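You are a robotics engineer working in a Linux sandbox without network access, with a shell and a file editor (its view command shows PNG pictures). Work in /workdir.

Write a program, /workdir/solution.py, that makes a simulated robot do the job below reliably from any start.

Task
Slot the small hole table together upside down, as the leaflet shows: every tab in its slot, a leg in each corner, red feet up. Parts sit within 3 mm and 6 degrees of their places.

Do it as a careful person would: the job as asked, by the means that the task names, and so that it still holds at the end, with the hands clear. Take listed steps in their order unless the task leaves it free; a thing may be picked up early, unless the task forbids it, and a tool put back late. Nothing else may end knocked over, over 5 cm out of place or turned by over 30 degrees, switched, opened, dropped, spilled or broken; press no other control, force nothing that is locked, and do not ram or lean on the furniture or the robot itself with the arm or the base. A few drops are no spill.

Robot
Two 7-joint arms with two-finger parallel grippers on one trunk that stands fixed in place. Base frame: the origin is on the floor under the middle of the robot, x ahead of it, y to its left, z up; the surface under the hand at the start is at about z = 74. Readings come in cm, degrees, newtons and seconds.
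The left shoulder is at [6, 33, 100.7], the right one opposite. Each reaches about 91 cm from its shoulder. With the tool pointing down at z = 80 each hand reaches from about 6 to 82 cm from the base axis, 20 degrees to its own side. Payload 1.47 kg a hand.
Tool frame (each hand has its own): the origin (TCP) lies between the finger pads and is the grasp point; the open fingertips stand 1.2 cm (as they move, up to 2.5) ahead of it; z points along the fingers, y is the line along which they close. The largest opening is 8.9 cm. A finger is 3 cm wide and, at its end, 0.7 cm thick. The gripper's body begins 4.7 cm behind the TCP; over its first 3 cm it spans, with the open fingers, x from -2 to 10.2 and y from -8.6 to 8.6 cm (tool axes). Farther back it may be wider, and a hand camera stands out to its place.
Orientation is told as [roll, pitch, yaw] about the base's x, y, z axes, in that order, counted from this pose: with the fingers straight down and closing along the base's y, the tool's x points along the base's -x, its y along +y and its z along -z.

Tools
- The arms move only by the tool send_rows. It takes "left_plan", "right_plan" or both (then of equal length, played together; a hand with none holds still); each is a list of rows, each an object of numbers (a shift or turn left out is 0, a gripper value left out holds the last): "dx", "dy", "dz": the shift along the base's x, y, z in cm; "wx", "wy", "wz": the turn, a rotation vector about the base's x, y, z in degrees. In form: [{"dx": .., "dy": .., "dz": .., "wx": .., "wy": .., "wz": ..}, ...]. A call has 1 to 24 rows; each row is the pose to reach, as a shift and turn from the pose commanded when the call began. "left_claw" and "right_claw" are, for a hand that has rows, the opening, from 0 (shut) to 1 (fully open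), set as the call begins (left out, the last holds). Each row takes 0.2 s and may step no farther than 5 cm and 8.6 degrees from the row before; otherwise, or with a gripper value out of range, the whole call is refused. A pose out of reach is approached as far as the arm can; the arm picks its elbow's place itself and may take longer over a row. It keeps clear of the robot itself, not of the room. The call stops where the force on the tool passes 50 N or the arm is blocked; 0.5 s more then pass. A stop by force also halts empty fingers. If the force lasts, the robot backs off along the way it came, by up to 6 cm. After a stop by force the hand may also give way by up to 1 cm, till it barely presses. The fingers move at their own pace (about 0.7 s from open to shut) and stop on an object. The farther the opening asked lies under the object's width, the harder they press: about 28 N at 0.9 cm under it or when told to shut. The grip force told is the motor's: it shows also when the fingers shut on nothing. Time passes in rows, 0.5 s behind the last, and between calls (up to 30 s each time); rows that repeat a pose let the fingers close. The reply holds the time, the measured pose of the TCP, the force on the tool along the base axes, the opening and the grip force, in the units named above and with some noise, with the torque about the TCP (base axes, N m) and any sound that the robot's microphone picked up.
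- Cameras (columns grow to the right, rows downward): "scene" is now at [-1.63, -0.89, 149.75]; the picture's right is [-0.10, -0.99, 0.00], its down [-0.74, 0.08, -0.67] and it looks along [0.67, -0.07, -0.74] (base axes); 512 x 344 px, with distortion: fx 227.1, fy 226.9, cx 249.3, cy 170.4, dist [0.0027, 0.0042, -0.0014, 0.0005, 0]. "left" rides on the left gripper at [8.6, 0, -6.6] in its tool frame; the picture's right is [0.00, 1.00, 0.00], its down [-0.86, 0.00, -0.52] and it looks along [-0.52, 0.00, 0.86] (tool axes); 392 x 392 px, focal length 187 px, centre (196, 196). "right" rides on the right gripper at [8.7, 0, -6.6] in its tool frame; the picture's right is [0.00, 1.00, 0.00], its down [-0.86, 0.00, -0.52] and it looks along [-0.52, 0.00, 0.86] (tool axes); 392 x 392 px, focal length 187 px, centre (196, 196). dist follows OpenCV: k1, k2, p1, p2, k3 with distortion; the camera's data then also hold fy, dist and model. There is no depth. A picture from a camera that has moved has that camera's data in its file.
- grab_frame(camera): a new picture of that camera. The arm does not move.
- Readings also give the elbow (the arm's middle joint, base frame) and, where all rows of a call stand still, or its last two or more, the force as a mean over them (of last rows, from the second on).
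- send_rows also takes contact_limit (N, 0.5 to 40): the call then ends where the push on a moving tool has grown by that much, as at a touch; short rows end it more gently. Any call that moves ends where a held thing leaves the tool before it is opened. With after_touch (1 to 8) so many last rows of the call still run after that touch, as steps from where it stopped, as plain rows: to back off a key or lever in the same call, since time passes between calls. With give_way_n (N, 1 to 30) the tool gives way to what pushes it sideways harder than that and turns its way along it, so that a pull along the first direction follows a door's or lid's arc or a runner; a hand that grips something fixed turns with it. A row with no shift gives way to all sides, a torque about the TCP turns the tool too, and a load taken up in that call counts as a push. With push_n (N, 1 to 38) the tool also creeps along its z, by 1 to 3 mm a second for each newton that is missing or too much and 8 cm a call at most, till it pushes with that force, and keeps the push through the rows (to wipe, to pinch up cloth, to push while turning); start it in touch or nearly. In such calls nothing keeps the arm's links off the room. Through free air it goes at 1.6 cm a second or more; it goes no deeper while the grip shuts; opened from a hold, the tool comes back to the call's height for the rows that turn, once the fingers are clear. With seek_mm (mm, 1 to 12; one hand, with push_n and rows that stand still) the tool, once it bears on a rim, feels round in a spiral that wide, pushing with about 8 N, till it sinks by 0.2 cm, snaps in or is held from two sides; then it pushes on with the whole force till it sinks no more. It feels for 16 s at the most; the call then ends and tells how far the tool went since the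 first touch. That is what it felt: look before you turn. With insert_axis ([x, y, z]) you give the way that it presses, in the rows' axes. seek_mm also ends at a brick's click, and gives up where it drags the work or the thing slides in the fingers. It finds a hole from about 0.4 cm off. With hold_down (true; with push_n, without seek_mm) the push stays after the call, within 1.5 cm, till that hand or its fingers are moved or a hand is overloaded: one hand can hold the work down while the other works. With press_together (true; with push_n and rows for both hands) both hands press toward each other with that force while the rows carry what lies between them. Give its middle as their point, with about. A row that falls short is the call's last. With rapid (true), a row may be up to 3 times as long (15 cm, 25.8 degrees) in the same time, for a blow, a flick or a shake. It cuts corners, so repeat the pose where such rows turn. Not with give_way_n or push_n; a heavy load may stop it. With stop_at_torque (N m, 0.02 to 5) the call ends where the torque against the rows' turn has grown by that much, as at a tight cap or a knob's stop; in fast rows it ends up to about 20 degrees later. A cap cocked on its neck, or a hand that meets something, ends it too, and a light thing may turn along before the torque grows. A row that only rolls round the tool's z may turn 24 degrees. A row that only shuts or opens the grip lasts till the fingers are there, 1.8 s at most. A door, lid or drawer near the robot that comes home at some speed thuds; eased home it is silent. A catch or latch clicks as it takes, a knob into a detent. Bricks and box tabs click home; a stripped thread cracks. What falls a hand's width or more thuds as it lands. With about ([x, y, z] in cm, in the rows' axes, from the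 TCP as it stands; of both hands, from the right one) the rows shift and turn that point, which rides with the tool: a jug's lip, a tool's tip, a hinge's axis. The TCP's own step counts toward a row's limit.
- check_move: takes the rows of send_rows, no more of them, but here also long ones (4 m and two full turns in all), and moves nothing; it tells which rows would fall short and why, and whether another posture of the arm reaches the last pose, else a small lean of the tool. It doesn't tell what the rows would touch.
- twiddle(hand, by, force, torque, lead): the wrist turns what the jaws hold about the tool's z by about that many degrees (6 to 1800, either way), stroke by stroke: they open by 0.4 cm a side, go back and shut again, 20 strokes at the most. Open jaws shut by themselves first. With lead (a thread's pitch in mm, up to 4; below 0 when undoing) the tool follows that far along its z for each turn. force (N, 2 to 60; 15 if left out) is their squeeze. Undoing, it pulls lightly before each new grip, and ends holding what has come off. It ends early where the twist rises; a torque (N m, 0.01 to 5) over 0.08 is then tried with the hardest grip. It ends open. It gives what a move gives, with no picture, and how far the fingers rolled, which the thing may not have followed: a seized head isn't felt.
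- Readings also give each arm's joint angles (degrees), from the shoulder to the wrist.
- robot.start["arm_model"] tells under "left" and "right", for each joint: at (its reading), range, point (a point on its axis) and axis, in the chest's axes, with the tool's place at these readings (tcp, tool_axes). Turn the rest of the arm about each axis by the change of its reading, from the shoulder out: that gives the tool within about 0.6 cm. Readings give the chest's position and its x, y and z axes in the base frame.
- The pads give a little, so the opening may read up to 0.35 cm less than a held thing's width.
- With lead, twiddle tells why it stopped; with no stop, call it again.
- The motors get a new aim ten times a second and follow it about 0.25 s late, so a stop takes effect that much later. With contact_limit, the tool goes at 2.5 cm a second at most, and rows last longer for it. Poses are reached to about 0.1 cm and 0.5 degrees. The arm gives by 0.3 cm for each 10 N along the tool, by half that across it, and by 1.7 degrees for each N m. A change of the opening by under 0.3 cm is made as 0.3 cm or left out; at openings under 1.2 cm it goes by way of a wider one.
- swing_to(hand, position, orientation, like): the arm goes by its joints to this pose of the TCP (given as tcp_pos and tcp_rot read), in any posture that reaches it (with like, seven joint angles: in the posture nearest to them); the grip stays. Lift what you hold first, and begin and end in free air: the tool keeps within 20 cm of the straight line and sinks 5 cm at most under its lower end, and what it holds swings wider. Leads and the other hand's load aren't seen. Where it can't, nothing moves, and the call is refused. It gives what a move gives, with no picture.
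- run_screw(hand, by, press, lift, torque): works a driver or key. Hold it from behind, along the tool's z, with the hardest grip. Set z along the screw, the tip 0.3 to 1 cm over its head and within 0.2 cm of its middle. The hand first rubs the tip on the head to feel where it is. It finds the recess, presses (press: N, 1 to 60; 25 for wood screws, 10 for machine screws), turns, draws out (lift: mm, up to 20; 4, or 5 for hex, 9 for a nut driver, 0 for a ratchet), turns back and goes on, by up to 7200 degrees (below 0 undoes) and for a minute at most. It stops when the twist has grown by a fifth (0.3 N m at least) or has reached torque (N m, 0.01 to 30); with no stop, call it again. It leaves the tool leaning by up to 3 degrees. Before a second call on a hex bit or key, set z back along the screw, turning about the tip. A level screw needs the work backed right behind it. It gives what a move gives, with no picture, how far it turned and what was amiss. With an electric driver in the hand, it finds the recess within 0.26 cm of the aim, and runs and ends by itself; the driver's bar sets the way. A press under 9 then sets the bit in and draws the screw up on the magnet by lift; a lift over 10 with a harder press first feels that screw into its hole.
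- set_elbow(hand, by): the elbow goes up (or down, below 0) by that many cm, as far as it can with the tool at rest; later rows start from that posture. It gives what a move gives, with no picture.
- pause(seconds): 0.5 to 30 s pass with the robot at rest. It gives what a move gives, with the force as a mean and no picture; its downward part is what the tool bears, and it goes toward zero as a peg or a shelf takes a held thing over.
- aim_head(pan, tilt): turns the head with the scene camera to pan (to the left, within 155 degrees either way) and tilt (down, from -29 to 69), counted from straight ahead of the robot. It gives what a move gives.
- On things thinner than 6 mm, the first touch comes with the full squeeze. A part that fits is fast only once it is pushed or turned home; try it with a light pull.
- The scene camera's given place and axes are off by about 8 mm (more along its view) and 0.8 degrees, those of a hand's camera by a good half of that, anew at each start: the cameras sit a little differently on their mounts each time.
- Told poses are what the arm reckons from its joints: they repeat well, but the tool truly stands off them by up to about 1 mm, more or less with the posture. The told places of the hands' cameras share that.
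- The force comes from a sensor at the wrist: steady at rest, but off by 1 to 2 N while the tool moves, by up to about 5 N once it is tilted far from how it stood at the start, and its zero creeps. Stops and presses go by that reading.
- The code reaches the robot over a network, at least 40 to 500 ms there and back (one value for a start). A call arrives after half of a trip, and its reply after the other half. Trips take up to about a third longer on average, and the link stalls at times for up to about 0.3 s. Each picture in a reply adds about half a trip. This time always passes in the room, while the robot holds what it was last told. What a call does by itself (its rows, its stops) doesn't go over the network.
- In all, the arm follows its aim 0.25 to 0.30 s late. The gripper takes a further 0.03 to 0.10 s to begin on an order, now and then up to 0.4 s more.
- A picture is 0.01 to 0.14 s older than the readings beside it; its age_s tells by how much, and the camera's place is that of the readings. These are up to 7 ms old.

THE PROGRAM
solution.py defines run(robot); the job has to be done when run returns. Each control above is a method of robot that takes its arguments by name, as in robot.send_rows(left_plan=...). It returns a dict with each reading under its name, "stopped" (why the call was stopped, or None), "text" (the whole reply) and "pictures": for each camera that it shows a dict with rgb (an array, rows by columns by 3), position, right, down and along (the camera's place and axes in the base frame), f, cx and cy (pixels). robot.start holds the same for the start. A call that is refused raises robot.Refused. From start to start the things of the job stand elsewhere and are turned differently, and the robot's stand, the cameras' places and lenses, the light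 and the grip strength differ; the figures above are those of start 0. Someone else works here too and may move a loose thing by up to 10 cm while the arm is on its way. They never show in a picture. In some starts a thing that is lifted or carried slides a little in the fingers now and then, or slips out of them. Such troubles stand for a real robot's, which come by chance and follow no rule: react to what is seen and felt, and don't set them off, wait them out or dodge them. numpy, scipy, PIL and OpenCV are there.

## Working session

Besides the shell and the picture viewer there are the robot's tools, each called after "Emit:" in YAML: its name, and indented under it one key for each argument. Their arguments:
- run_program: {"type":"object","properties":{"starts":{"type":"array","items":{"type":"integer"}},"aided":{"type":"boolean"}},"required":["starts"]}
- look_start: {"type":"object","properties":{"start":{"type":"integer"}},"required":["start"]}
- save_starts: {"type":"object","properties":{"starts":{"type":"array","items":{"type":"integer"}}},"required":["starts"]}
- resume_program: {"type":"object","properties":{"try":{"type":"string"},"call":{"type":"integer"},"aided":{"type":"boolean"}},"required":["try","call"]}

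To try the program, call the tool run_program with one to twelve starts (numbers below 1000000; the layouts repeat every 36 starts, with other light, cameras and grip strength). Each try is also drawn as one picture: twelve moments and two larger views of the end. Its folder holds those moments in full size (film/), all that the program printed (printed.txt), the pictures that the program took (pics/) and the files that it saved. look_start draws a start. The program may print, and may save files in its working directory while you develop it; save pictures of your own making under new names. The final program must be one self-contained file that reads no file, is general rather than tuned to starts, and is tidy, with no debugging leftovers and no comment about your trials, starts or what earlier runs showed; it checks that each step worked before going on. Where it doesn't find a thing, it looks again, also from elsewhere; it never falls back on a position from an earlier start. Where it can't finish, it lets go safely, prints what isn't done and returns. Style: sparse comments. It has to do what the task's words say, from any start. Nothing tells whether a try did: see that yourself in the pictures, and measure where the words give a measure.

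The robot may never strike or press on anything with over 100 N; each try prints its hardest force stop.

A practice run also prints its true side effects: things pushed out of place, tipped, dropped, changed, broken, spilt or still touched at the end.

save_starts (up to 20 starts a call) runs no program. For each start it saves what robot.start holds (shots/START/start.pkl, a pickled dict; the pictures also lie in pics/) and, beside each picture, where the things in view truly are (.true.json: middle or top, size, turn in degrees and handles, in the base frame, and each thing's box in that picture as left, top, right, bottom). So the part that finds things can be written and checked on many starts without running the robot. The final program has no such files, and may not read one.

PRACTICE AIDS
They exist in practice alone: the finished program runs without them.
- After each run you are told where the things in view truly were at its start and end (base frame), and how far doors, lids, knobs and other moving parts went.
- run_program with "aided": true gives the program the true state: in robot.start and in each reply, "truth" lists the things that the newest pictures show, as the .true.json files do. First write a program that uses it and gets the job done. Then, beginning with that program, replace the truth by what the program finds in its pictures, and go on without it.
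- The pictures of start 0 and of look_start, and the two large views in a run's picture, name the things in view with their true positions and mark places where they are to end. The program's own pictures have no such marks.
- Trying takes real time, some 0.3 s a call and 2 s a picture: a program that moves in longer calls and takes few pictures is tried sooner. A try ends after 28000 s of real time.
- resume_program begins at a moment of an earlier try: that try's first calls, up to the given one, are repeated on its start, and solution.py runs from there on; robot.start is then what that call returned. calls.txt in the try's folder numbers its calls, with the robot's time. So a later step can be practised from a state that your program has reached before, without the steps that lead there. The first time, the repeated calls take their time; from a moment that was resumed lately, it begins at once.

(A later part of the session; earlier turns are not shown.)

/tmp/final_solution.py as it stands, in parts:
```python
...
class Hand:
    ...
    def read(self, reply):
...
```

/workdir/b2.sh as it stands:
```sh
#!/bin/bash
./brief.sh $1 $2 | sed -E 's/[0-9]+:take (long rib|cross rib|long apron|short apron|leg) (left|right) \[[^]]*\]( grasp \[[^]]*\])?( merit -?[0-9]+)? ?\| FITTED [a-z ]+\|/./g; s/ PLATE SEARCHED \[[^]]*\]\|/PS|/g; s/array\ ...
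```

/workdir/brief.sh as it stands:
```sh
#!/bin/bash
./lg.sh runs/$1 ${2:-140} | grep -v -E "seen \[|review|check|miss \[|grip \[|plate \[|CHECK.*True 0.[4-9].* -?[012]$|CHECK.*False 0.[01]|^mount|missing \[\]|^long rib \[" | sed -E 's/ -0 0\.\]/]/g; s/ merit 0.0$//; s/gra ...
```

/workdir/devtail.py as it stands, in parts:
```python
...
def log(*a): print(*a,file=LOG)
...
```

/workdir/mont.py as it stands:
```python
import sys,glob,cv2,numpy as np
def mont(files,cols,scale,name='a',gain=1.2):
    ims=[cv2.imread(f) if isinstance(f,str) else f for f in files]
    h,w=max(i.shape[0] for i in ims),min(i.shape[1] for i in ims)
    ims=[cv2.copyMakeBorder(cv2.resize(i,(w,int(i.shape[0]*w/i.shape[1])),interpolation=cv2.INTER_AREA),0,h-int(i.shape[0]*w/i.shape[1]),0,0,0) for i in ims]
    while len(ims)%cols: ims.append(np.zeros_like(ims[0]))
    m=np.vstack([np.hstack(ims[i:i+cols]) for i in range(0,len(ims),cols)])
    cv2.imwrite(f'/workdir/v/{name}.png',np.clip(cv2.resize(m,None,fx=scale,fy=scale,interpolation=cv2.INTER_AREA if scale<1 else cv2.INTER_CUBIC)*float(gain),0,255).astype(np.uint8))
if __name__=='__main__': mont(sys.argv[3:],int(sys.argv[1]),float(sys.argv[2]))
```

Emit:
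run_program:
  starts: [2019,2026,2028,2029,2030,2031,2032,2033,2034,2035,2036,2037]

```text
start 2019: the program ran to its end; ended at 1172 s after 742 calls; force stops 0; side effects: none; picture: runs/046_start2019/film.png
truly, at the start (base frame, cm): slotted hole plate middle [61.8, 2.0, 74.3], turned -178.0 degrees; long rib middle [62.0, 32.6, 76.9], turned 0.0 degrees; long apron middle [62.0, 29.2, 76.9], turned 0.0 degrees; long rib middle [62.0, 25.8, 76.9], turned 0.0 degrees; long apron middle [62.0, 22.4, 76.9], turned 0.0 degrees; cross rib middle [62.0, -13.4, 76.9], turned 0.0 degrees; short apron middle [62.0, -16.8, 76.9], turned 0.0 degrees; cross rib middle [62.0, -20.2, 76.9], turned 0.0 degrees; short apron middle [62.0, -23.6, 76.9], turned 0.0 degrees; square tube leg middle [59.9, -29.2, 79.5], turned 135.0 degrees; square tube leg middle [41.7, -29.6, 79.5], turned 104.0 degrees; square tube leg middle [47.3, -13.4, 79.5], turned 7.0 degrees; square tube leg middle [43.9, -22.8, 79.5], turned 7.0 degrees
truly, at the end (base frame, cm): slotted hole plate middle [62.3, -0.2, 74.3], turned -177.0 degrees; long rib middle [62.0, 4.8, 76.6], turned 3.0 degrees; long apron middle [61.8, 9.3, 76.6], turned 3.0 degrees; long rib middle [62.5, -5.2, 76.6], turned 3.0 degrees; long apron middle [62.7, -9.7, 76.6], turned 3.0 degrees; cross rib middle [69.7, 0.2, 76.6], turned -87.0 degrees; short apron middle [74.3, 0.5, 76.6], turned -87.0 degrees; cross rib middle [54.8, -0.5, 76.6], turned 93.0 degrees; short apron middle [50.3, -0.8, 76.6], turned 93.0 degrees; square tube leg middle [72.4, -6.9, 80.1], turned -177.0 degrees; square tube leg middle [52.8, -7.9, 80.1], turned -177.0 degrees; square tube leg middle [52.1, 6.6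, 80.1], turned 3.0 degrees; square tube leg middle [71.6, 7.5, 80.1], turned 93.0 degrees; blue hose middle [48.5, 54.6, 74.5]; knurled nut middle [52.6, -53.0, 74.8], turned -90.0 degrees; knurled nut middle [52.6, -60.0, 74.8], turned -90.0 degrees
Setback: a long apron slipped out of the fingers
Setback: the fingers missed the long apron
Setback: a leg slipped out of the fingers
The table is assembled.

start 2026: the program ran to its end; ended at 936 s after 625 calls; force stops 0; side effects: none; picture: runs/046_start2026/film.png
truly, at the start (base frame, cm): slotted hole plate middle [67.9, 2.2, 74.3], turned -90.0 degrees; long rib middle [67.0, 32.6, 76.9], turned 0.0 degrees; long apron middle [67.0, 29.2, 76.9], turned 0.0 degrees; long rib middle [67.0, 25.8, 76.9], turned 0.0 degrees; long apron middle [67.0, 22.4, 76.9], turned 0.0 degrees; cross rib middle [67.0, -13.4, 76.9], turned 0.0 degrees; short apron middle [67.0, -16.8, 76.9], turned 0.0 degrees; cross rib middle [67.0, -20.2, 76.9], turned 0.0 degrees; short apron middle [67.0, -23.6, 76.9], turned 0.0 degrees; square tube leg middle [48.7, -10.7, 79.5], turned 165.0 degrees; square tube leg middle [63.8, -31.4, 79.5], turned -97.0 degrees; square tube leg middle [53.1, 10.1, 79.5], turned 6.0 degrees; square tube leg middle [52.2, 1.5, 79.5], turned 103.0 degrees; knurled nut middle [57.6, -60.0, 74.8], turned -90.0 degrees; knurled nut middle [57.6, -53.0, 74.8], turned -90.0 degrees; branch saddle middle [64.6, -60.0, 75.5], turned -90.0 degrees
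truly, at the end (base frame, cm): slotted hole plate middle [62.2, 5.7, 74.3], turned -90.0 degrees; long rib middle [57.2, 5.7, 76.6], turned -90.0 degrees; long apron middle [52.7, 5.7, 76.6], turned -90.0 degrees; long rib middle [67.2, 5.7, 76.6], turned -90.0 degrees; long apron middle [71.7, 5.7, 76.6], turned -90.0 degrees; cross rib middle [62.2, -1.8, 76.6], turned 0.0 degrees; short apron middle [62.1, -6.4, 76.6], turned 0.0 degrees; cross rib middle [62.2, 13.2, 76.6], turned 0.0 degrees; short apron middle [62.2, 17.7, 76.6], turned 0.0 degrees; square tube leg middle [54.9, 15.5, 80.1], turned -180.0 degrees; square tube leg middle [69.4, -4.2, 80.1], turned -90.0 degrees; square tube leg middle [69.5, 15.4, 80.1], turned 0.0 degrees; square tube leg middle [54.9, -4.1, 80.1], turned 90.0 degrees; blue hose middle [53.5, 54.5, 74.5]; knurled nut middle [57.6, -53.0, 74.8], turned -90.0 degrees; knurled nut middle [57.6, -60.0, 74.8], turned -90.0 degrees
Setback: a leg slipped out of the fingers
The table is assembled.

start 2028: the program ran to its end; ended at 794 s after 521 calls; force stops 0; side effects: none; picture: runs/046_start2028/film.png
truly, at the start (base frame, cm): slotted hole plate middle [65.1, 2.5, 74.3], turned -92.0 degrees; long rib middle [62.0, 32.6, 76.9], turned 0.0 degrees; long apron middle [62.0, 29.2, 76.9], turned 0.0 degrees; long rib middle [62.0, 25.8, 76.9], turned 0.0 degrees; long apron middle [62.0, 22.4, 76.9], turned 0.0 degrees; cross rib middle [62.0, -13.4, 76.9], turned 0.0 degrees; short apron middle [62.0, -16.8, 76.9], turned 0.0 degrees; cross rib middle [62.0, -20.2, 76.9], turned 0.0 degrees; short apron middle [62.0, -23.6, 76.9], turned 0.0 degrees; square tube leg middle [45.2, -13.6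, 79.5], turned 123.0 degrees; square tube leg middle [59.0, -30.0, 79.5], turned 106.0 degrees; square tube leg middle [49.7, 4.8, 79.5], turned 76.0 degrees; square tube leg middle [44.9, -2.3, 79.5], turned -29.0 degrees
truly, at the end (base frame, cm): slotted hole plate middle [65.1, 2.5, 74.3], turned -92.0 degrees; long rib middle [60.1, 2.7, 76.6], turned -92.0 degrees; long apron middle [74.6, 2.1, 76.6], turned -92.0 degrees; long rib middle [70.1, 2.3, 76.6], turned -92.0 degrees; long apron middle [55.5, 2.9, 76.6], turned 88.0 degrees; cross rib middle [65.3, 10.0, 76.6], turned -2.0 degrees; short apron middle [65.5, 14.5, 76.6], turned -2.0 degrees; cross rib middle [64.8, -4.9, 76.6], turned -2.0 degrees; short apron middle [64.6, -9.5, 76.6], turned -2.0 degrees; square tube leg middle [57.4, -7.0, 80.1], turned 178.0 degrees; square tube leg middle [71.9, -7.6, 80.1], turned -92.0 degrees; square tube leg middle [72.7, 12.0, 80.1], turned 177.0 degrees; square tube leg middle [58.2, 12.5, 80.1], turned -2.0 degrees; blue hose middle [48.5, 54.6, 74.5]; knurled nut middle [52.6, -53.0, 74.8], turned -90.0 degrees; knurled nut middle [52.6, -60.0, 74.8], turned -90.0 degrees
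Setback: a leg slipped out of the fingers
The table is assembled.

start 2029: the program ran to its end; ended at 293 s after 197 calls; force stops 0; side effects: none; picture: runs/046_start2029/film.png
truly, at the start (base frame, cm): slotted hole plate middle [63.6, 5.4, 74.3], turned 96.0 degrees; long rib middle [62.0, 32.6, 76.9], turned 0.0 degrees; long apron middle [62.0, 29.2, 76.9], turned 0.0 degrees; long rib middle [62.0, 25.8, 76.9], turned 0.0 degrees; long apron middle [62.0, 22.4, 76.9], turned 0.0 degrees; cross rib middle [62.0, -13.4, 76.9], turned 0.0 degrees; short apron middle [62.0, -16.8, 76.9], turned 0.0 degrees; cross rib middle [62.0, -20.2, 76.9], turned 0.0 degrees; short apron middle [62.0, -23.6, 76.9], turned 0.0 degrees; square tube leg middle [76.8, -30.0, 79.5], turned -6.0 degrees; square tube leg middle [46.4, -28.1, 79.5], turned 6.0 degrees; square tube leg middle [45.0, 13.8, 79.5], turned -105.0 degrees; square tube leg middle [46.0, -7.0, 79.5], turned 121.0 degrees; knurled nut middle [52.6, -53.0, 74.8], turned -90.0 degrees; pipe flange middle [60.4, -52.0, 74.9], turned -90.0 degrees; blue plug middle [59.7, 49.3, 74.8], turned -90.0 degrees
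truly, at the end (base frame, cm): slotted hole plate middle [63.6, 5.4, 74.3], turned 96.0 degrees; long rib middle [62.0, 32.6, 76.9], turned 0.0 degrees; long apron middle [62.0, 29.2, 76.9], turned 0.0 degrees; long rib middle [62.0, 25.8, 76.9], turned 0.0 degrees; long apron middle [62.0, 22.4, 76.9], turned 0.0 degrees; cross rib middle [62.0, -13.4, 76.9], turned 0.0 degrees; short apron middle [62.0, -16.8, 76.9], turned 0.0 degrees; cross rib middle [62.0, -20.2, 76.9], turned 0.0 degrees; short apron middle [62.0, -23.6, 76.9], turned 0.0 degrees; square tube leg middle [76.8, -30.0, 79.5], turned -6.0 degrees; square tube leg middle [46.4, -28.1, 79.5], turned 6.0 degrees; square tube leg middle [45.0, 13.8, 79.5], turned -105.0 degrees; square tube leg middle [46.0, -7.0, 79.5], turned 121.0 degrees; blue hose middle [48.5, 54.6, 74.5]; knurled nut middle [52.6, -53.0, 74.8], turned -90.0 degrees; knurled nut middle [52.6, -60.0, 74.8], turned -90.0 degrees
Not done: 2 x long rib, 2 x cross rib, 2 x long apron, 2 x short apron, 4 x leg (the plate was not found).

start 2030: the program ran to its end; ended at 880 s after 516 calls; force stops 0; side effects: none; picture: runs/046_start2030/film.png
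truly, at the start (base frame, cm): slotted hole plate middle [62.2, 2.9, 74.3], turned -84.0 degrees; long rib middle [62.0, 32.6, 76.9], turned 0.0 degrees; long apron middle [62.0, 29.2, 76.9], turned 0.0 degrees; long rib middle [62.0, 25.8, 76.9], turned 0.0 degrees; long apron middle [62.0, 22.4, 76.9], turned 0.0 degrees; cross rib middle [62.0, -13.4, 76.9], turned 0.0 degrees; short apron middle [62.0, -16.8, 76.9], turned 0.0 degrees; cross rib middle [62.0, -20.2, 76.9], turned 0.0 degrees; short apron middle [62.0, -23.6, 76.9], turned 0.0 degrees; square tube leg middle [45.7, -27.8, 79.5], turned -80.0 degrees; square tube leg middle [61.6, -29.4, 79.5], turned 65.0 degrees; square tube leg middle [45.6, 29.7, 79.5], turned -7.0 degrees; square tube leg middle [44.5, 19.7, 79.5], turned -74.0 degrees; blue plug middle [59.7, 49.3, 74.8], turned -90.0 degrees; blue hose middle [48.5, 54.6, 74.5]; blue plug middle [59.7, 59.7, 74.8], turned -90.0 degrees
truly, at the end (base frame, cm): slotted hole plate middle [62.2, 2.9, 74.3], turned -84.0 degrees; long rib middle [57.2, 2.5, 76.6], turned -84.0 degrees; long apron middle [52.7, 2.0, 76.6], turned -84.0 degrees; long rib middle [67.1, 3.5, 76.6], turned -84.0 degrees; long apron middle [71.7, 3.9, 76.6], turned -84.0 degrees; cross rib middle [61.4, 10.4, 76.6], turned 6.0 degrees; short apron middle [63.3, -9.0, 76.6], turned 6.0 degrees; cross rib middle [62.9, -4.5, 76.6], turned 6.0 degrees; short apron middle [61.0, 14.9, 76.6], turned 6.0 degrees; square tube leg middle [55.9, -7.5, 80.1], turned 6.0 degrees; square tube leg middle [70.3, -6.1, 80.1], turned 96.0 degrees; square tube leg middle [54.0, 12.0, 80.1], turned 6.0 degrees; square tube leg middle [68.5, 13.4, 80.1], turned -84.0 degrees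; blue hose middle [48.5, 54.6, 74.5]; knurled nut middle [52.6, -53.0, 74.8], turned -90.0 degrees; knurled nut middle [52.6, -60.0, 74.8], turned -90.0 degrees
The table is assembled.

start 2031: the program ran to its end; ended at 739 s after 503 calls; force stops 0; side effects: none; picture: runs/046_start2031/film.png
truly, at the start (base frame, cm): slotted hole plate middle [58.7, 16.7, 74.3], turned -94.0 degrees; long rib middle [57.0, 42.6, 76.9], turned 0.0 degrees; long apron middle [57.0, 39.2, 76.9], turned 0.0 degrees; long rib middle [57.0, 35.8, 76.9], turned 0.0 degrees; long apron middle [57.0, 32.4, 76.9], turned 0.0 degrees; cross rib middle [57.0, -3.4, 76.9], turned 0.0 degrees; short apron middle [57.0, -6.8, 76.9], turned 0.0 degrees; cross rib middle [57.0, -10.2, 76.9], turned 0.0 degrees; short apron middle [57.0, -13.6, 76.9], turned 0.0 degrees; square tube leg middle [41.6, 6.6, 79.5], turned -33.0 degrees; square tube leg middle [39.6, -4.9, 79.5], turned -32.0 degrees; square tube leg middle [39.4, 29.8, 79.5], turned 174.0 degrees; square tube leg middle [43.2, 15.4, 79.5], turned -37.0 degrees
truly, at the end (base frame, cm): slotted hole plate middle [58.7, 16.7, 74.3], turned -94.0 degrees; long rib middle [53.8, 17.0, 76.6], turned -94.0 degrees; long apron middle [68.2, 16.0, 76.6], turned -94.0 degrees; long rib middle [63.7, 16.3, 76.6], turned -94.0 degrees; long apron middle [49.2, 17.3, 76.6], turned -94.0 degrees; cross rib middle [58.2, 9.2, 76.6], turned -4.0 degrees; short apron middle [57.9, 4.7, 76.6], turned -4.0 degrees; cross rib middle [59.2, 24.2, 76.6], turned -4.0 degrees; short apron middle [59.5, 28.7, 76.6], turned -4.0 degrees; square tube leg middle [66.6, 25.9, 80.1], turned -4.0 degrees; square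 tube leg middle [65.4, 6.4, 80.1], turned -4.0 degrees; square tube leg middle [52.2, 26.9, 80.1], turned 176.0 degrees; square tube leg middle [50.8, 7.5, 80.1], turned -94.0 degrees; knurled nut middle [47.6, -50.0, 74.8], turned -90.0 degrees; knurled nut middle [47.6, -43.0, 74.8], turned -90.0 degrees; branch saddle middle [54.6, -50.0, 75.5], turned -90.0 degrees
The table is assembled.

start 2032: the program ran to its end; ended at 791 s after 544 calls; force stops 0; side effects: none; picture: runs/046_start2032/film.png
truly, at the start (base frame, cm): slotted hole plate middle [68.8, 13.3, 74.3], turned -81.0 degrees; long rib middle [67.0, 42.6, 76.9], turned 0.0 degrees; long apron middle [67.0, 39.2, 76.9], turned 0.0 degrees; long rib middle [67.0, 35.8, 76.9], turned 0.0 degrees; long apron middle [67.0, 32.4, 76.9], turned 0.0 degrees; cross rib middle [67.0, -3.4, 76.9], turned 0.0 degrees; short apron middle [67.0, -6.8, 76.9], turned 0.0 degrees; cross rib middle [67.0, -10.2, 76.9], turned 0.0 degrees; short apron middle [67.0, -13.6, 76.9], turned 0.0 degrees; square tube leg middle [51.2, -16.8, 79.5], turned -66.0 degrees; square tube leg middle [60.5, -20.4, 79.5], turned -101.0 degrees; square tube leg middle [48.3, 17.4, 79.5], turned 98.0 degrees; square tube leg middle [48.5, -6.0, 79.5], turned 85.0 degrees; knurled nut middle [57.6, -50.0, 74.8], turned -90.0 degrees; branch saddle middle [64.6, -50.0, 75.5], turned -90.0 degrees; knurled nut middle [57.6, -43.0, 74.8], turned -90.0 degrees
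truly, at the end (base frame, cm): slotted hole plate middle [68.8, 13.3, 74.3], turned -81.0 degrees; long rib middle [63.8, 12.4, 76.6], turned -81.0 degrees; long apron middle [59.4, 11.8, 76.6], turned -81.0 degrees; long rib middle [73.7, 14.1, 76.6], turned -81.0 degrees; long apron middle [78.2, 14.8, 76.6], turned -81.0 degrees; cross rib middle [70.0, 5.9, 76.6], turned 9.0 degrees; short apron middle [66.8, 25.1, 76.6], turned 9.0 degrees; cross rib middle [67.5, 20.7, 76.6], turned 9.0 degrees; short apron middle [70.7, 1.4, 76.6], turned 9.0 degrees; square tube leg middle [60.1, 21.6, 80.1], turned -81.0 degrees; square tube leg middle [77.6, 4.8, 80.1], turned 100.0 degrees; square tube leg middle [63.2, 2.5, 80.1], turned 99.0 degrees; square tube leg middle [74.4, 24.0, 80.1], turned -171.0 degrees; knurled nut middle [57.6, -50.0, 74.8], turned -90.0 degrees; knurled nut middle [57.6, -43.0, 74.8], turned -90.0 degrees; blue hose middle [53.5, 64.5, 74.5]
The table is assembled.

start 2033: the program ran to its end; ended at 1331 s after 815 calls; force stops 0; side effects: none; picture: runs/046_start2033/film.png
truly, at the start (base frame, cm): slotted hole plate middle [67.8, 10.8, 74.3], turned -1.0 degrees; long rib middle [67.0, 37.6, 76.9], turned 0.0 degrees; long apron middle [67.0, 34.2, 76.9], turned 0.0 degrees; long rib middle [67.0, 30.8, 76.9], turned 0.0 degrees; long apron middle [67.0, 27.4, 76.9], turned 0.0 degrees; cross rib middle [67.0, -8.4, 76.9], turned 0.0 degrees; short apron middle [67.0, -11.8, 76.9], turned 0.0 degrees; cross rib middle [67.0, -15.2, 76.9], turned 0.0 degrees; short apron middle [67.0, -18.6, 76.9], turned 0.0 degrees; square tube leg middle [90.3, -21.5, 79.5], turned -76.0 degrees; square tube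 leg middle [64.0, -24.7, 79.5], turned -50.0 degrees; square tube leg middle [50.6, -16.6, 79.5], turned -81.0 degrees; square tube leg middle [50.4, -8.4, 79.5], turned -142.0 degrees; blue hose middle [53.5, 59.6, 74.5]; knurled nut middle [57.6, -55.0, 74.8], turned -90.0 degrees; branch saddle middle [64.6, -55.0, 75.5], turned -90.0 degrees
truly, at the end (base frame, cm): slotted hole plate middle [61.4, 12.2, 74.3], turned -3.0 degrees; long rib middle [61.1, 7.2, 76.6], turned -3.0 degrees; long apron middle [60.9, 2.7, 76.6], turned -3.0 degrees; long rib middle [61.6, 17.2, 76.6], turned -3.0 degrees; long apron middle [61.8, 21.7, 76.6], turned -3.0 degrees; cross rib middle [68.9, 11.9, 76.6], turned -93.0 degrees; short apron middle [73.4, 11.7, 76.6], turned -93.0 degrees; cross rib middle [53.9, 12.6, 76.6], turned 87.0 degrees; short apron middle [49.4, 12.8, 76.6], turned 87.0 degrees; square tube leg middle [51.3, 5.4, 80.1], turned -93.0 degrees; square tube leg middle [52.0, 19.9, 80.1], turned 87.0 degrees; square tube leg middle [71.5, 19.0, 80.1], turned -3.0 degrees; square tube leg middle [70.7, 4.5, 80.1], turned -93.0 degrees; knurled nut middle [57.6, -48.0, 74.8], turned -90.0 degrees; blue hose middle [53.5, 59.6, 74.5]; knurled nut middle [57.6, -55.0, 74.8], turned -90.0 degrees
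Setback: the leg touched nothing
Setback: the leg touched nothing
Setback: the leg touched nothing
Setback: a leg slipped out of the fingers
Setback: a leg slipped out of the fingers
Setback: a leg slipped out of the fingers
The table is assembled.

start 2034: the program ran to its end; ended at 878 s after 529 calls; force stops 0; side effects: none; picture: runs/046_start2034/film.png
truly, at the start (base frame, cm): slotted hole plate middle [57.3, 3.6, 74.3], turned 107.0 degrees; long rib middle [57.0, 32.6, 76.9], turned 0.0 degrees; long apron middle [57.0, 29.2, 76.9], turned 0.0 degrees; long rib middle [57.0, 25.8, 76.9], turned 0.0 degrees; long apron middle [57.0, 22.4, 76.9], turned 0.0 degrees; cross rib middle [57.0, -13.4, 76.9], turned 0.0 degrees; short apron middle [57.0, -16.8, 76.9], turned 0.0 degrees; cross rib middle [57.0, -20.2, 76.9], turned 0.0 degrees; short apron middle [57.0, -23.6, 76.9], turned 0.0 degrees; square tube leg middle [52.2, -30.9, 79.5], turned 61.0 degrees; square tube leg middle [73.4, -34.2, 79.5], turned -43.0 degrees; square tube leg middle [38.5, 6.5, 79.5], turned -89.0 degrees; square tube leg middle [39.4, -15.8, 79.5], turned 175.0 degrees; knurled nut middle [47.6, -53.0, 74.8], turned -90.0 degrees
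truly, at the end (base frame, cm): slotted hole plate middle [57.3, 3.6, 74.3], turned 107.0 degrees; long rib middle [52.5, 2.2, 76.6], turned -73.0 degrees; long apron middle [66.4, 6.4, 76.6], turned -73.0 degrees; long rib middle [62.0, 5.0, 76.6], turned -74.0 degrees; long apron middle [48.1, 0.8, 76.6], turned 107.0 degrees; cross rib middle [59.4, -3.6, 76.6], turned 17.0 degrees; short apron middle [60.7, -7.9, 76.6], turned 17.0 degrees; cross rib middle [55.1, 10.8, 76.6], turned 17.0 degrees; short apron middle [53.8, 15.1, 76.6], turned 17.0 degrees; square tube leg middle [67.0, -3.7, 80.1], turned 107.0 degrees; square tube leg middle [47.5, 10.9, 80.1], turned 16.0 degrees; square tube leg middle [61.4, 15.1, 80.1], turned -73.0 degrees; square tube leg middle [53.1, -7.8, 80.1], turned -163.0 degrees; blue hose middle [43.5, 54.5, 74.5]; knurled nut middle [47.6, -53.0, 74.8], turned -90.0 degrees; knurled nut middle [47.6, -60.0, 74.8], turned -90.0 degrees
The table is assembled.

start 2035: the program ran to its end; ended at 942 s after 636 calls; force stops 0; side effects: none; picture: runs/046_start2035/film.png
truly, at the start (base frame, cm): slotted hole plate middle [73.4, 12.1, 74.3], turned -92.0 degrees; long rib middle [72.0, 42.6, 76.9], turned 0.0 degrees; long apron middle [72.0, 39.2, 76.9], turned 0.0 degrees; long rib middle [72.0, 35.8, 76.9], turned 0.0 degrees; long apron middle [72.0, 32.4, 76.9], turned 0.0 degrees; cross rib middle [72.0, -3.4, 76.9], turned 0.0 degrees; short apron middle [72.0, -6.8, 76.9], turned 0.0 degrees; cross rib middle [72.0, -10.2, 76.9], turned 0.0 degrees; short apron middle [72.0, -13.6, 76.9], turned 0.0 degrees; square tube leg middle [55.8, -11.1, 79.5], turned -116.0 degrees; square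 tube leg middle [72.0, -21.0, 79.5], turned -92.0 degrees; square tube leg middle [53.7, 19.3, 79.5], turned 73.0 degrees; square tube leg middle [55.1, 30.1, 79.5], turned -146.0 degrees; knurled nut middle [62.6, -50.0, 74.8], turned -90.0 degrees; knurled nut middle [62.6, -43.0, 74.8], turned -90.0 degrees; branch saddle middle [69.6, -50.0, 75.5], turned -90.0 degrees
truly, at the end (base frame, cm): slotted hole plate middle [61.7, 12.5, 74.3], turned -91.0 degrees; long rib middle [56.7, 12.5, 76.6], turned -91.0 degrees; long apron middle [52.2, 12.6, 76.6], turned -91.0 degrees; long rib middle [66.7, 12.4, 76.6], turned -91.0 degrees; long apron middle [71.3, 12.4, 76.6], turned -90.0 degrees; cross rib middle [61.8, 19.9, 76.6], turned -1.0 degrees; short apron middle [61.8, 24.5, 76.6], turned -1.0 degrees; cross rib middle [61.7, 5.0, 76.6], turned 0.0 degrees; short apron middle [61.6, 0.4, 76.6], turned 0.0 degrees; square tube leg middle [54.5, 22.3, 80.1], turned -91.0 degrees; square tube leg middle [54.3, 2.8, 80.1], turned 179.0 degrees; square tube leg middle [69.1, 22.2, 80.1], turned 89.0 degrees; square tube leg middle [68.9, 2.7, 80.1], turned -90.0 degrees; knurled nut middle [62.6, -50.0, 74.8], turned -90.0 degrees; knurled nut middle [62.6, -43.0, 74.8], turned -90.0 degrees
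Setback: a leg slipped out of the fingers
The table is assembled.

start 2036: the program ran to its end; ended at 913 s after 633 calls; force stops 0; side effects: none; picture: runs/046_start2036/film.png
truly, at the start (base frame, cm): slotted hole plate middle [64.5, 10.4, 74.3], turned -84.0 degrees; long rib middle [62.0, 37.6, 76.9], turned 0.0 degrees; long apron middle [62.0, 34.2, 76.9], turned 0.0 degrees; long rib middle [62.0, 30.8, 76.9], turned 0.0 degrees; long apron middle [62.0, 27.4, 76.9], turned 0.0 degrees; cross rib middle [62.0, -8.4, 76.9], turned 0.0 degrees; short apron middle [62.0, -11.8, 76.9], turned 0.0 degrees; cross rib middle [62.0, -15.2, 76.9], turned 0.0 degrees; short apron middle [62.0, -18.6, 76.9], turned 0.0 degrees; square tube leg middle [53.8, -25.9, 79.5], turned 129.0 degrees; square tube leg middle [71.4, -25.9, 79.5], turned 109.0 degrees; square tube leg middle [46.9, 13.2, 79.5], turned 104.0 degrees; square tube leg middle [41.4, 6.0, 79.5], turned 92.0 degrees; knurled nut middle [52.6, -48.0, 74.8], turned -90.0 degrees; blue plug middle [59.7, 54.3, 74.8], turned -90.0 degrees; pipe flange middle [60.4, -47.0, 74.9], turned -90.0 degrees
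truly, at the end (base frame, cm): slotted hole plate middle [64.5, 10.4, 74.3], turned -84.0 degrees; long rib middle [59.5, 9.9, 76.6], turned -84.0 degrees; long apron middle [73.9, 11.5, 76.6], turned -84.0 degrees; long rib middle [69.4, 11.0, 76.6], turned 96.0 degrees; long apron middle [55.0, 9.4, 76.6], turned -84.0 degrees; cross rib middle [63.7, 17.9, 76.6], turned 6.0 degrees; short apron middle [63.2, 22.4, 76.6], turned 6.0 degrees; cross rib middle [65.3, 3.0, 76.6], turned 6.0 degrees; short apron middle [65.8, -1.5, 76.6], turned 6.0 degrees; square tube leg middle [58.3, -0.1, 80.1], turned -173.0 degrees; square tube leg middle [72.7, 1.5, 80.1], turned 6.0 degrees; square tube leg middle [56.2, 19.4, 80.1], turned 97.0 degrees; square tube leg middle [70.7, 21.0, 80.1], turned 97.0 degrees; knurled nut middle [52.6, -48.0, 74.8], turned -90.0 degrees; knurled nut middle [52.6, -55.0, 74.8], turned -90.0 degrees; blue hose middle [48.5, 59.6, 74.5]
Setback: a long rib slipped out of the fingers
Setback: a leg slipped out of the fingers
The table is assembled.

start 2037: the program ran to its end; ended at 810 s after 497 calls; force stops 0; side effects: none; picture: runs/046_start2037/film.png
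truly, at the start (base frame, cm): slotted hole plate middle [64.1, 12.9, 74.3], turned -99.0 degrees; long rib middle [62.0, 42.6, 76.9], turned 0.0 degrees; long apron middle [62.0, 39.2, 76.9], turned 0.0 degrees; long rib middle [62.0, 35.8, 76.9], turned 0.0 degrees; long apron middle [62.0, 32.4, 76.9], turned 0.0 degrees; cross rib middle [62.0, -3.4, 76.9], turned 0.0 degrees; short apron middle [62.0, -6.8, 76.9], turned 0.0 degrees; cross rib middle [62.0, -10.2, 76.9], turned 0.0 degrees; short apron middle [62.0, -13.6, 76.9], turned 0.0 degrees; square tube leg middle [50.0, -21.3, 79.5], turned 57.0 degrees; square tube leg middle [76.9, -18.6, 79.5], turned -64.0 degrees; square tube leg middle [42.1, 23.1, 79.5], turned -150.0 degrees; square tube leg middle [47.3, 10.8, 79.5], turned -147.0 degrees; knurled nut middle [52.6, -43.0, 74.8], turned -90.0 degrees
truly, at the end (base frame, cm): slotted hole plate middle [64.1, 12.9, 74.3], turned -99.0 degrees; long rib middle [59.1, 13.7, 76.6], turned -99.0 degrees; long apron middle [73.4, 11.4, 76.6], turned -99.0 degrees; long rib middle [69.0, 12.1, 76.6], turned -99.0 degrees; long apron middle [54.6, 14.4, 76.6], turned -99.0 degrees; cross rib middle [62.8, 5.5, 76.6], turned -9.0 degrees; short apron middle [62.2, 1.0, 76.6], turned -9.0 degrees; cross rib middle [65.2, 20.3, 76.6], turned -9.0 degrees; short apron middle [66.0, 24.8, 76.6], turned -9.0 degrees; square tube leg middle [58.4, 23.8, 80.1], turned -9.0 degrees; square tube leg middle [55.3, 4.4, 80.1], turned -99.0 degrees; square tube leg middle [72.7, 21.4, 80.1], turned 171.0 degrees; square tube leg middle [69.6, 2.1, 80.1], turned -99.0 degrees; knurled nut middle [52.6, -50.0, 74.8], turned -90.0 degrees; knurled nut middle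 [52.6, -43.0, 74.8], turned -90.0 degrees; blue hose middle [48.5, 64.6, 74.5]
The table is assembled.
```

```bash
cd /workdir; cat runs/046_start2029/log.txt | cut -c1-220; ls runs/046_start2029/pics | head -80 | tr '\n' ' '; cat pic.sh
```

```text
mount [ 0.37 -0.13 -0.98 -0.23  0.01  0.15] [63.66  5.5  74.63 96.54 -0.    0.  ] 0.7273936170212766 6
mount [ 0.34 -0.15 -0.99 -0.17  0.05  0.16] [63.67  5.49 74.65 96.5  -0.    0.  ] 0.7342718873735152 6
mount [ 0.39 -0.15 -0.98 -0.2  -0.03  0.15] [63.68  5.5  74.63 96.54 -0.    0.  ] 0.7251101321585903 6
mount [ 0.35 -0.18 -0.93 -0.09  0.05  0.1 ] [63.67  5.48 74.59 96.41 -0.    0.  ] 0.7236203090507727 6
mount [ 0.36 -0.17 -0.94 -0.08  0.01  0.15] [63.68  5.49 74.6  96.4  -0.    0.  ] 0.7383053839364518 6
mount [ 0.38 -0.18 -0.97 -0.05 -0.02  0.12] [63.68  5.49 74.61 96.37 -0.    0.  ] 0.726159230096238 6
mount [ 0.34 -0.16 -0.92 -0.17  0.02  0.1 ] [63.67  5.51 74.6  96.51 -0.    0.  ] 0.7309397163120568 6
mount [ 0.39 -0.2  -0.99 -0.23  0.03  0.09] [63.7   5.48 74.66 96.56 -0.    0.  ] 0.7119541243934715 6
mount [ 0.36 -0.16 -0.99 -0.11 -0.    0.11] [63.69  5.5  74.65 96.43 -0.    0.  ] 0.7404142794182459 6
mount [ 0.39 -0.17 -0.97 -0.1  -0.08  0.14] [63.68  5.5  74.63 96.38 -0.    0.  ] 0.7262008733624454 6
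mount [ 0.34 -0.2  -0.96 -0.06  0.05  0.11] [63.7   5.47 74.65 96.37 -0.    0.  ] 0.7293133802816901 6
mount [ 0.38 -0.18 -0.97 -0.12 -0.04  0.09] [63.69  5.49 74.64 96.41 -0.    0.  ] 0.7263111502864699 6
mount [ 0.39 -0.15 -0.99  0.02 -0.06  0.2 ] [63.69  5.47 74.65 96.3  -0.    0.  ] 0.7114093959731543 5
mount [ 0.37 -0.15 -0.92 -0.12  0.01  0.16] [63.69  5.47 74.59 96.4  -0.    0.  ] 0.732981993851559 6
mount [ 0.38 -0.18 -0.93 -0.12  0.    0.14] [63.7   5.48 74.61 96.43 -0.    0.  ] 0.7255506607929515 6
GAVE UP the plate was not found
000_left.json 000_left.png 000_right.json 000_right.png 000_scene.json 000_scene.png 008_scene.json 008_scene.png 010_left.json 010_left.png 013_left.json 013_left.png 015_left.json 015_left.png 018_left.json 018_left.png 020_left.json 020_left.png 022_left.json 022_left.png 025_left.json 025_left.png 027_left.json 027_left.png 030_left.json 030_left.png 032_left.json 032_left.png 035_left.json 035_left.png 037_left.json 037_left.png 039_left.json 039_left.png 042_left.json 042_left.png 044_left.json 044_left.png 047_left.json 047_left.png 049_left.json 049_left.png 051_left.json 051_left.png 055_scene.json 055_scene.png 057_left.json 057_left.png 060_left.json 060_left.png 062_left.json 062_left.png 065_left.json 065_left.png 067_left.json 067_left.png 069_left.json 069_left.png 072_left.json 072_left.png 074_left.json 074_left.png 077_left.json 077_left.png 079_left.json 079_left.png 082_left.json 082_left.png 084_left.json 084_left.png 086_left.json 086_left.png 089_left.json 089_left.png 091_left.json 091_left.png 094_left.json 094_left.png 096_left.json 096_left.png #!/bin/bash
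# pic.sh run fromcall tocall : pictures taken in that range of calls
ls runs/$1/pics | grep png | grep -v '^000' | sort -n > /tmp/pics.txt
awk -v a=$2 -v b=$3 -v r=$1 'NR==FNR{p[NR]=$1; next} /grab_frame/{n++; if($1>=a&&$1<=b) printf "runs/%s/pics/%s ", r, p[n]}' /tmp/pics.txt runs/$1/calls.txt; echo
```

```bash
cd /workdir && ./b2.sh 046_start2033 | cut -c1-4000
```

```text
.84:drag to [59 12 74 178]|take long rib left [67 5 79 178] | dragged [59 7 78 177 25 -0] T [0 -0 -0] w 0 |PS|..189:park at [49 -25 85 135]|take leg right [64 -24 85 131] |....368:take short apron left [67 -11 79 -179] grasp [0 0 -0 0 35 0.] merit -1|PS| FITTED short apron|.447:take leg left [50 -8 84 39] | RETRY|TROUBLE the leg touched nothing|PS| CHECK long apron True 0 -8| CHECK long apron True 0 9|534:park at [49 -7 85 90]|TROUBLE the leg touched nothing|550:park at [51 -15 85 135]|TROUBLE the leg touched nothing|TROUBLE a leg slipped out of the fingers|PS| FOUND ('leg', [75, -30, 76 , -22, 0 , -90.])|575:RESCUE leg [75 -30 76 -22 0 -90.]|park at [77 -33 85 135]|take leg right [75 -30 76 10 -90 -122] grasp [0 0 -3 0 75 0.] merit -4|591:STRAIGHTEN long apron 18| CHECK long apron True 0 9|615:STRAIGHTEN long apron 13|.669:take leg right [77 -33 85 135] merit -0|TROUBLE a leg slipped out of the fingers| FOUND ('leg', [68, -27 , 76 , 23, -0, 92])|692:RESCUE leg [68 -27 76 23 -0 92]|park at [51 -23 85 135]|take leg right [68 -27 76 -82 -87 -164] grasp [0 0 -3 0 75 0.] merit -1|711:take leg right [51 -23 85 135] |TROUBLE a leg slipped out of the fingers| FOUND ('leg', [52, -3, 84, 73, -0 , 0.])|..798: UNWIND right [93 -20 -97 84 160 -92 -164]|DONE|
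```

```bash
cd /workdir && grep -h '^mount' runs/0[34]*/log.txt | awk '{print $(NF-1)}' | sort -n | awk '{printf "%.2f ", $1}'; echo; python3 mont.py 3 1.3 runs/046_start2029/pics/0{10,13,15,18,20,22}_left.png
```

```text
0.71 0.71 0.72 0.73 0.73 0.73 0.73 0.73 0.73 0.73 0.73 0.73 0.73 0.74 0.74 0.77 0.80 0.80 0.80 0.80 0.80 0.83 0.83 0.85 0.89 0.89 0.90 0.90 0.91 0.91 0.91 0.91 0.92 0.92 0.92 0.92 0.92 0.92 0.92 0.92 0.92 0.92 0.93 0.93 0.93 0.93 0.93 0.94 0.94 0.94 0.94 0.94 0.94 0.94 0.94 0.94 0.94 0.94 0.95 0.95 0.95 0.95 0.95 0.95 0.95 0.95 0.95 0.95 0.95 0.95 0.95 0.95 0.95 0.95 0.95 0.95 0.96 0.96 0.96 0.96 0.96 0.96 0.96 0.96 0.96 0.96 0.96 0.96 0.96 0.96 0.96 0.96 0.97 0.97 0.97 0.97 0.97 0.97 0.97 0.97 0.97 0.97 0.97 0.97 0.97 0.97 0.97 0.97 0.97 0.97 0.97 0.97 0.97 0.98 0.98 0.98 0.98 0.98 0.98 0.98 0.98 0.98 0.98 0.98 0.98 0.99 0.99 0.99 0.99 
```

View /workdir/v/a.png

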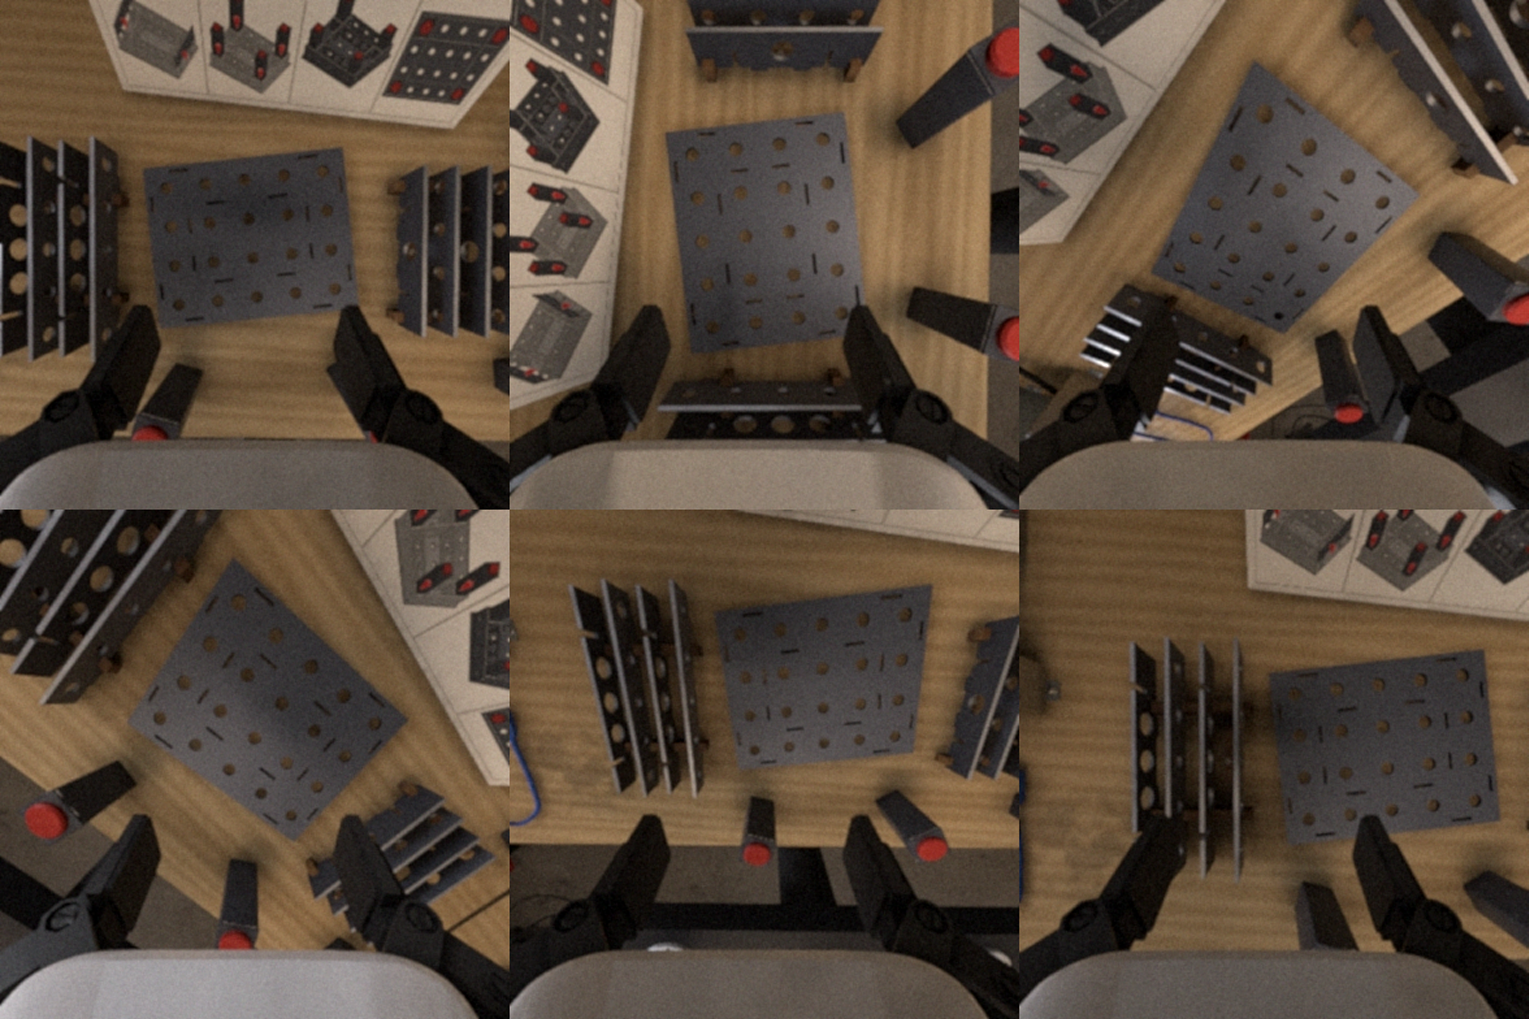

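```bash
cd /workdir && cat > q1.py <<'E'
import glob,re,numpy as np
rows=[]
for f in sorted(glob.glob('runs/04[0256]_*/log.txt')):
    L=open(f).read().split('\n')
    m=[float(l.split()[-2]) for l in L if l.startswith('mount')]
    if len(m)<2 or len(m)>4: continue
    side=None; d={}
    for l in L:
        if l.startswith('take'): side=0 if ' left ' in l else 1; kind='leg' if l.startswith('take leg') else 'strip'
        if side is None: continue
        for key in ('seen','plate','grip'):
            if l.startswith('   '+key+' '): d.setdefault((side,key+(kind if key=='seen' else '')),[]).append(float(l.split()[-2]))
    chk=[float(l.split()[-2]) for l in L if re.match(r'   (check|CHECK) .* True',l)]
    sv=[float(x) for l in L if 'missing' in l for x in re.findall(r'\] (\d\.\d\d)',l)]
    for s in (0,1):
        rows.append((m[s],f[5:18],s,[ (round(np.min(d[s,k]),2),round(np.median(d[s,k]),2)) if (s,k) in d else None for k in ('seenstrip','seenleg','plate')], min(chk), min(sv)))
for r in sorted(rows)[:22]: print('%.2f'%r[0],*r[1:3],[x and tuple(map(float,x)) for x in r[3]],r[4:])
print('...')
for r in sorted(rows)[-6:]: print('%.2f'%r[0],*r[1:3],[x and tuple(map(float,x)) for x in r[3]],r[4:])
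E
python3 q1.py
```

```text
0.80 045_start2026 0 [(0.66, 0.84), (0.67, 0.72), (0.34, 0.72)] (0.48, 0.5)
0.80 045_start2022 0 [(0.73, 0.8), (0.72, 0.73), (0.68, 0.73)] (0.45, 0.44)
0.80 042_start1028 1 [(0.76, 0.83), (0.5, 0.62), (0.64, 0.67)] (0.43, 0.61)
0.83 046_start2026 0 [(0.64, 0.77), (0.67, 0.73), (0.35, 0.76)] (0.49, 0.59)
0.85 042_start1028 0 [(0.68, 0.81), (0.61, 0.68), (0.66, 0.77)] (0.43, 0.61)
0.89 045_start2018 0 [(0.73, 0.9), (0.72, 0.75), (0.58, 0.78)] (0.53, 0.5)
0.90 042_start1033 0 [(0.63, 0.81), (0.72, 0.76), (0.38, 0.76)] (0.49, 0.57)
0.92 045_start2021 1 [(0.66, 0.86), (0.58, 0.7), (0.71, 0.77)] (0.5, 0.62)
0.92 046_start2035 0 [(0.63, 0.82), (0.65, 0.71), (0.65, 0.76)] (0.44, 0.63)
0.92 042_start1010 1 [(0.74, 0.93), (0.68, 0.7), (0.66, 0.71)] (0.53, 0.64)
0.92 045_start2020 1 [(0.8, 0.93), (0.61, 0.73), (0.76, 0.84)] (0.57, 0.63)
0.92 042_start1036 0 [(0.8, 0.86), (0.61, 0.7), (0.73, 0.81)] (0.49, 0.66)
0.92 045_start2022 1 [(0.77, 0.87), (0.54, 0.57), (0.73, 0.8)] (0.45, 0.44)
0.92 045_start2025 0 [(0.73, 0.84), (0.57, 0.73), (0.72, 0.82)] (0.48, 0.59)
0.93 042_start1040 0 [(0.8, 0.9), (0.67, 0.7), (0.72, 0.78)] (0.52, 0.67)
0.93 045_start2017 1 [(0.71, 0.85), (0.61, 0.74), (0.69, 0.8)] (0.41, 0.63)
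0.93 045_start2027 0 [(0.72, 0.87), (0.57, 0.72), (0.64, 0.76)] (0.48, 0.66)
0.93 042_start1029 0 [(0.76, 0.84), (0.67, 0.71), (0.68, 0.82)] (0.43, 0.74)
0.94 042_start1008 1 [(0.77, 0.84), (0.53, 0.68), (0.65, 0.74)] (0.53, 0.57)
0.94 046_start2032 0 [(0.78, 0.94), (0.67, 0.7), (0.67, 0.82)] (0.45, 0.47)
0.94 045_start2026 1 [(0.69, 0.87), (0.67, 0.74), (0.33, 0.79)] (0.48, 0.5)
0.94 045_start2023 1 [(0.74, 0.84), (0.71, 0.75), (0.7, 0.81)] (0.5, 0.53)
...
0.98 046_start2036 0 [(0.69, 0.94), (0.62, 0.81), (0.76, 0.91)] (0.59, 0.68)
0.98 042_start1030 1 [(0.81, 0.92), (0.54, 0.7), (0.78, 0.84)] (0.52, 0.71)
0.98 045_start2019 1 [(0.83, 0.98), (0.78, 0.8), (0.73, 0.76)] (0.55, 0.65)
0.98 046_start2019 1 [(0.77, 0.91), (0.68, 0.74), (0.74, 0.88)] (0.53, 0.63)
0.98 040_start1020 1 [(0.75, 0.94), (0.74, 0.76), (0.68, 0.8)] (0.48, 0.74)
0.99 046_start2037 1 [None, (0.67, 0.68), (0.81, 0.83)] (0.52, 0.72)
```

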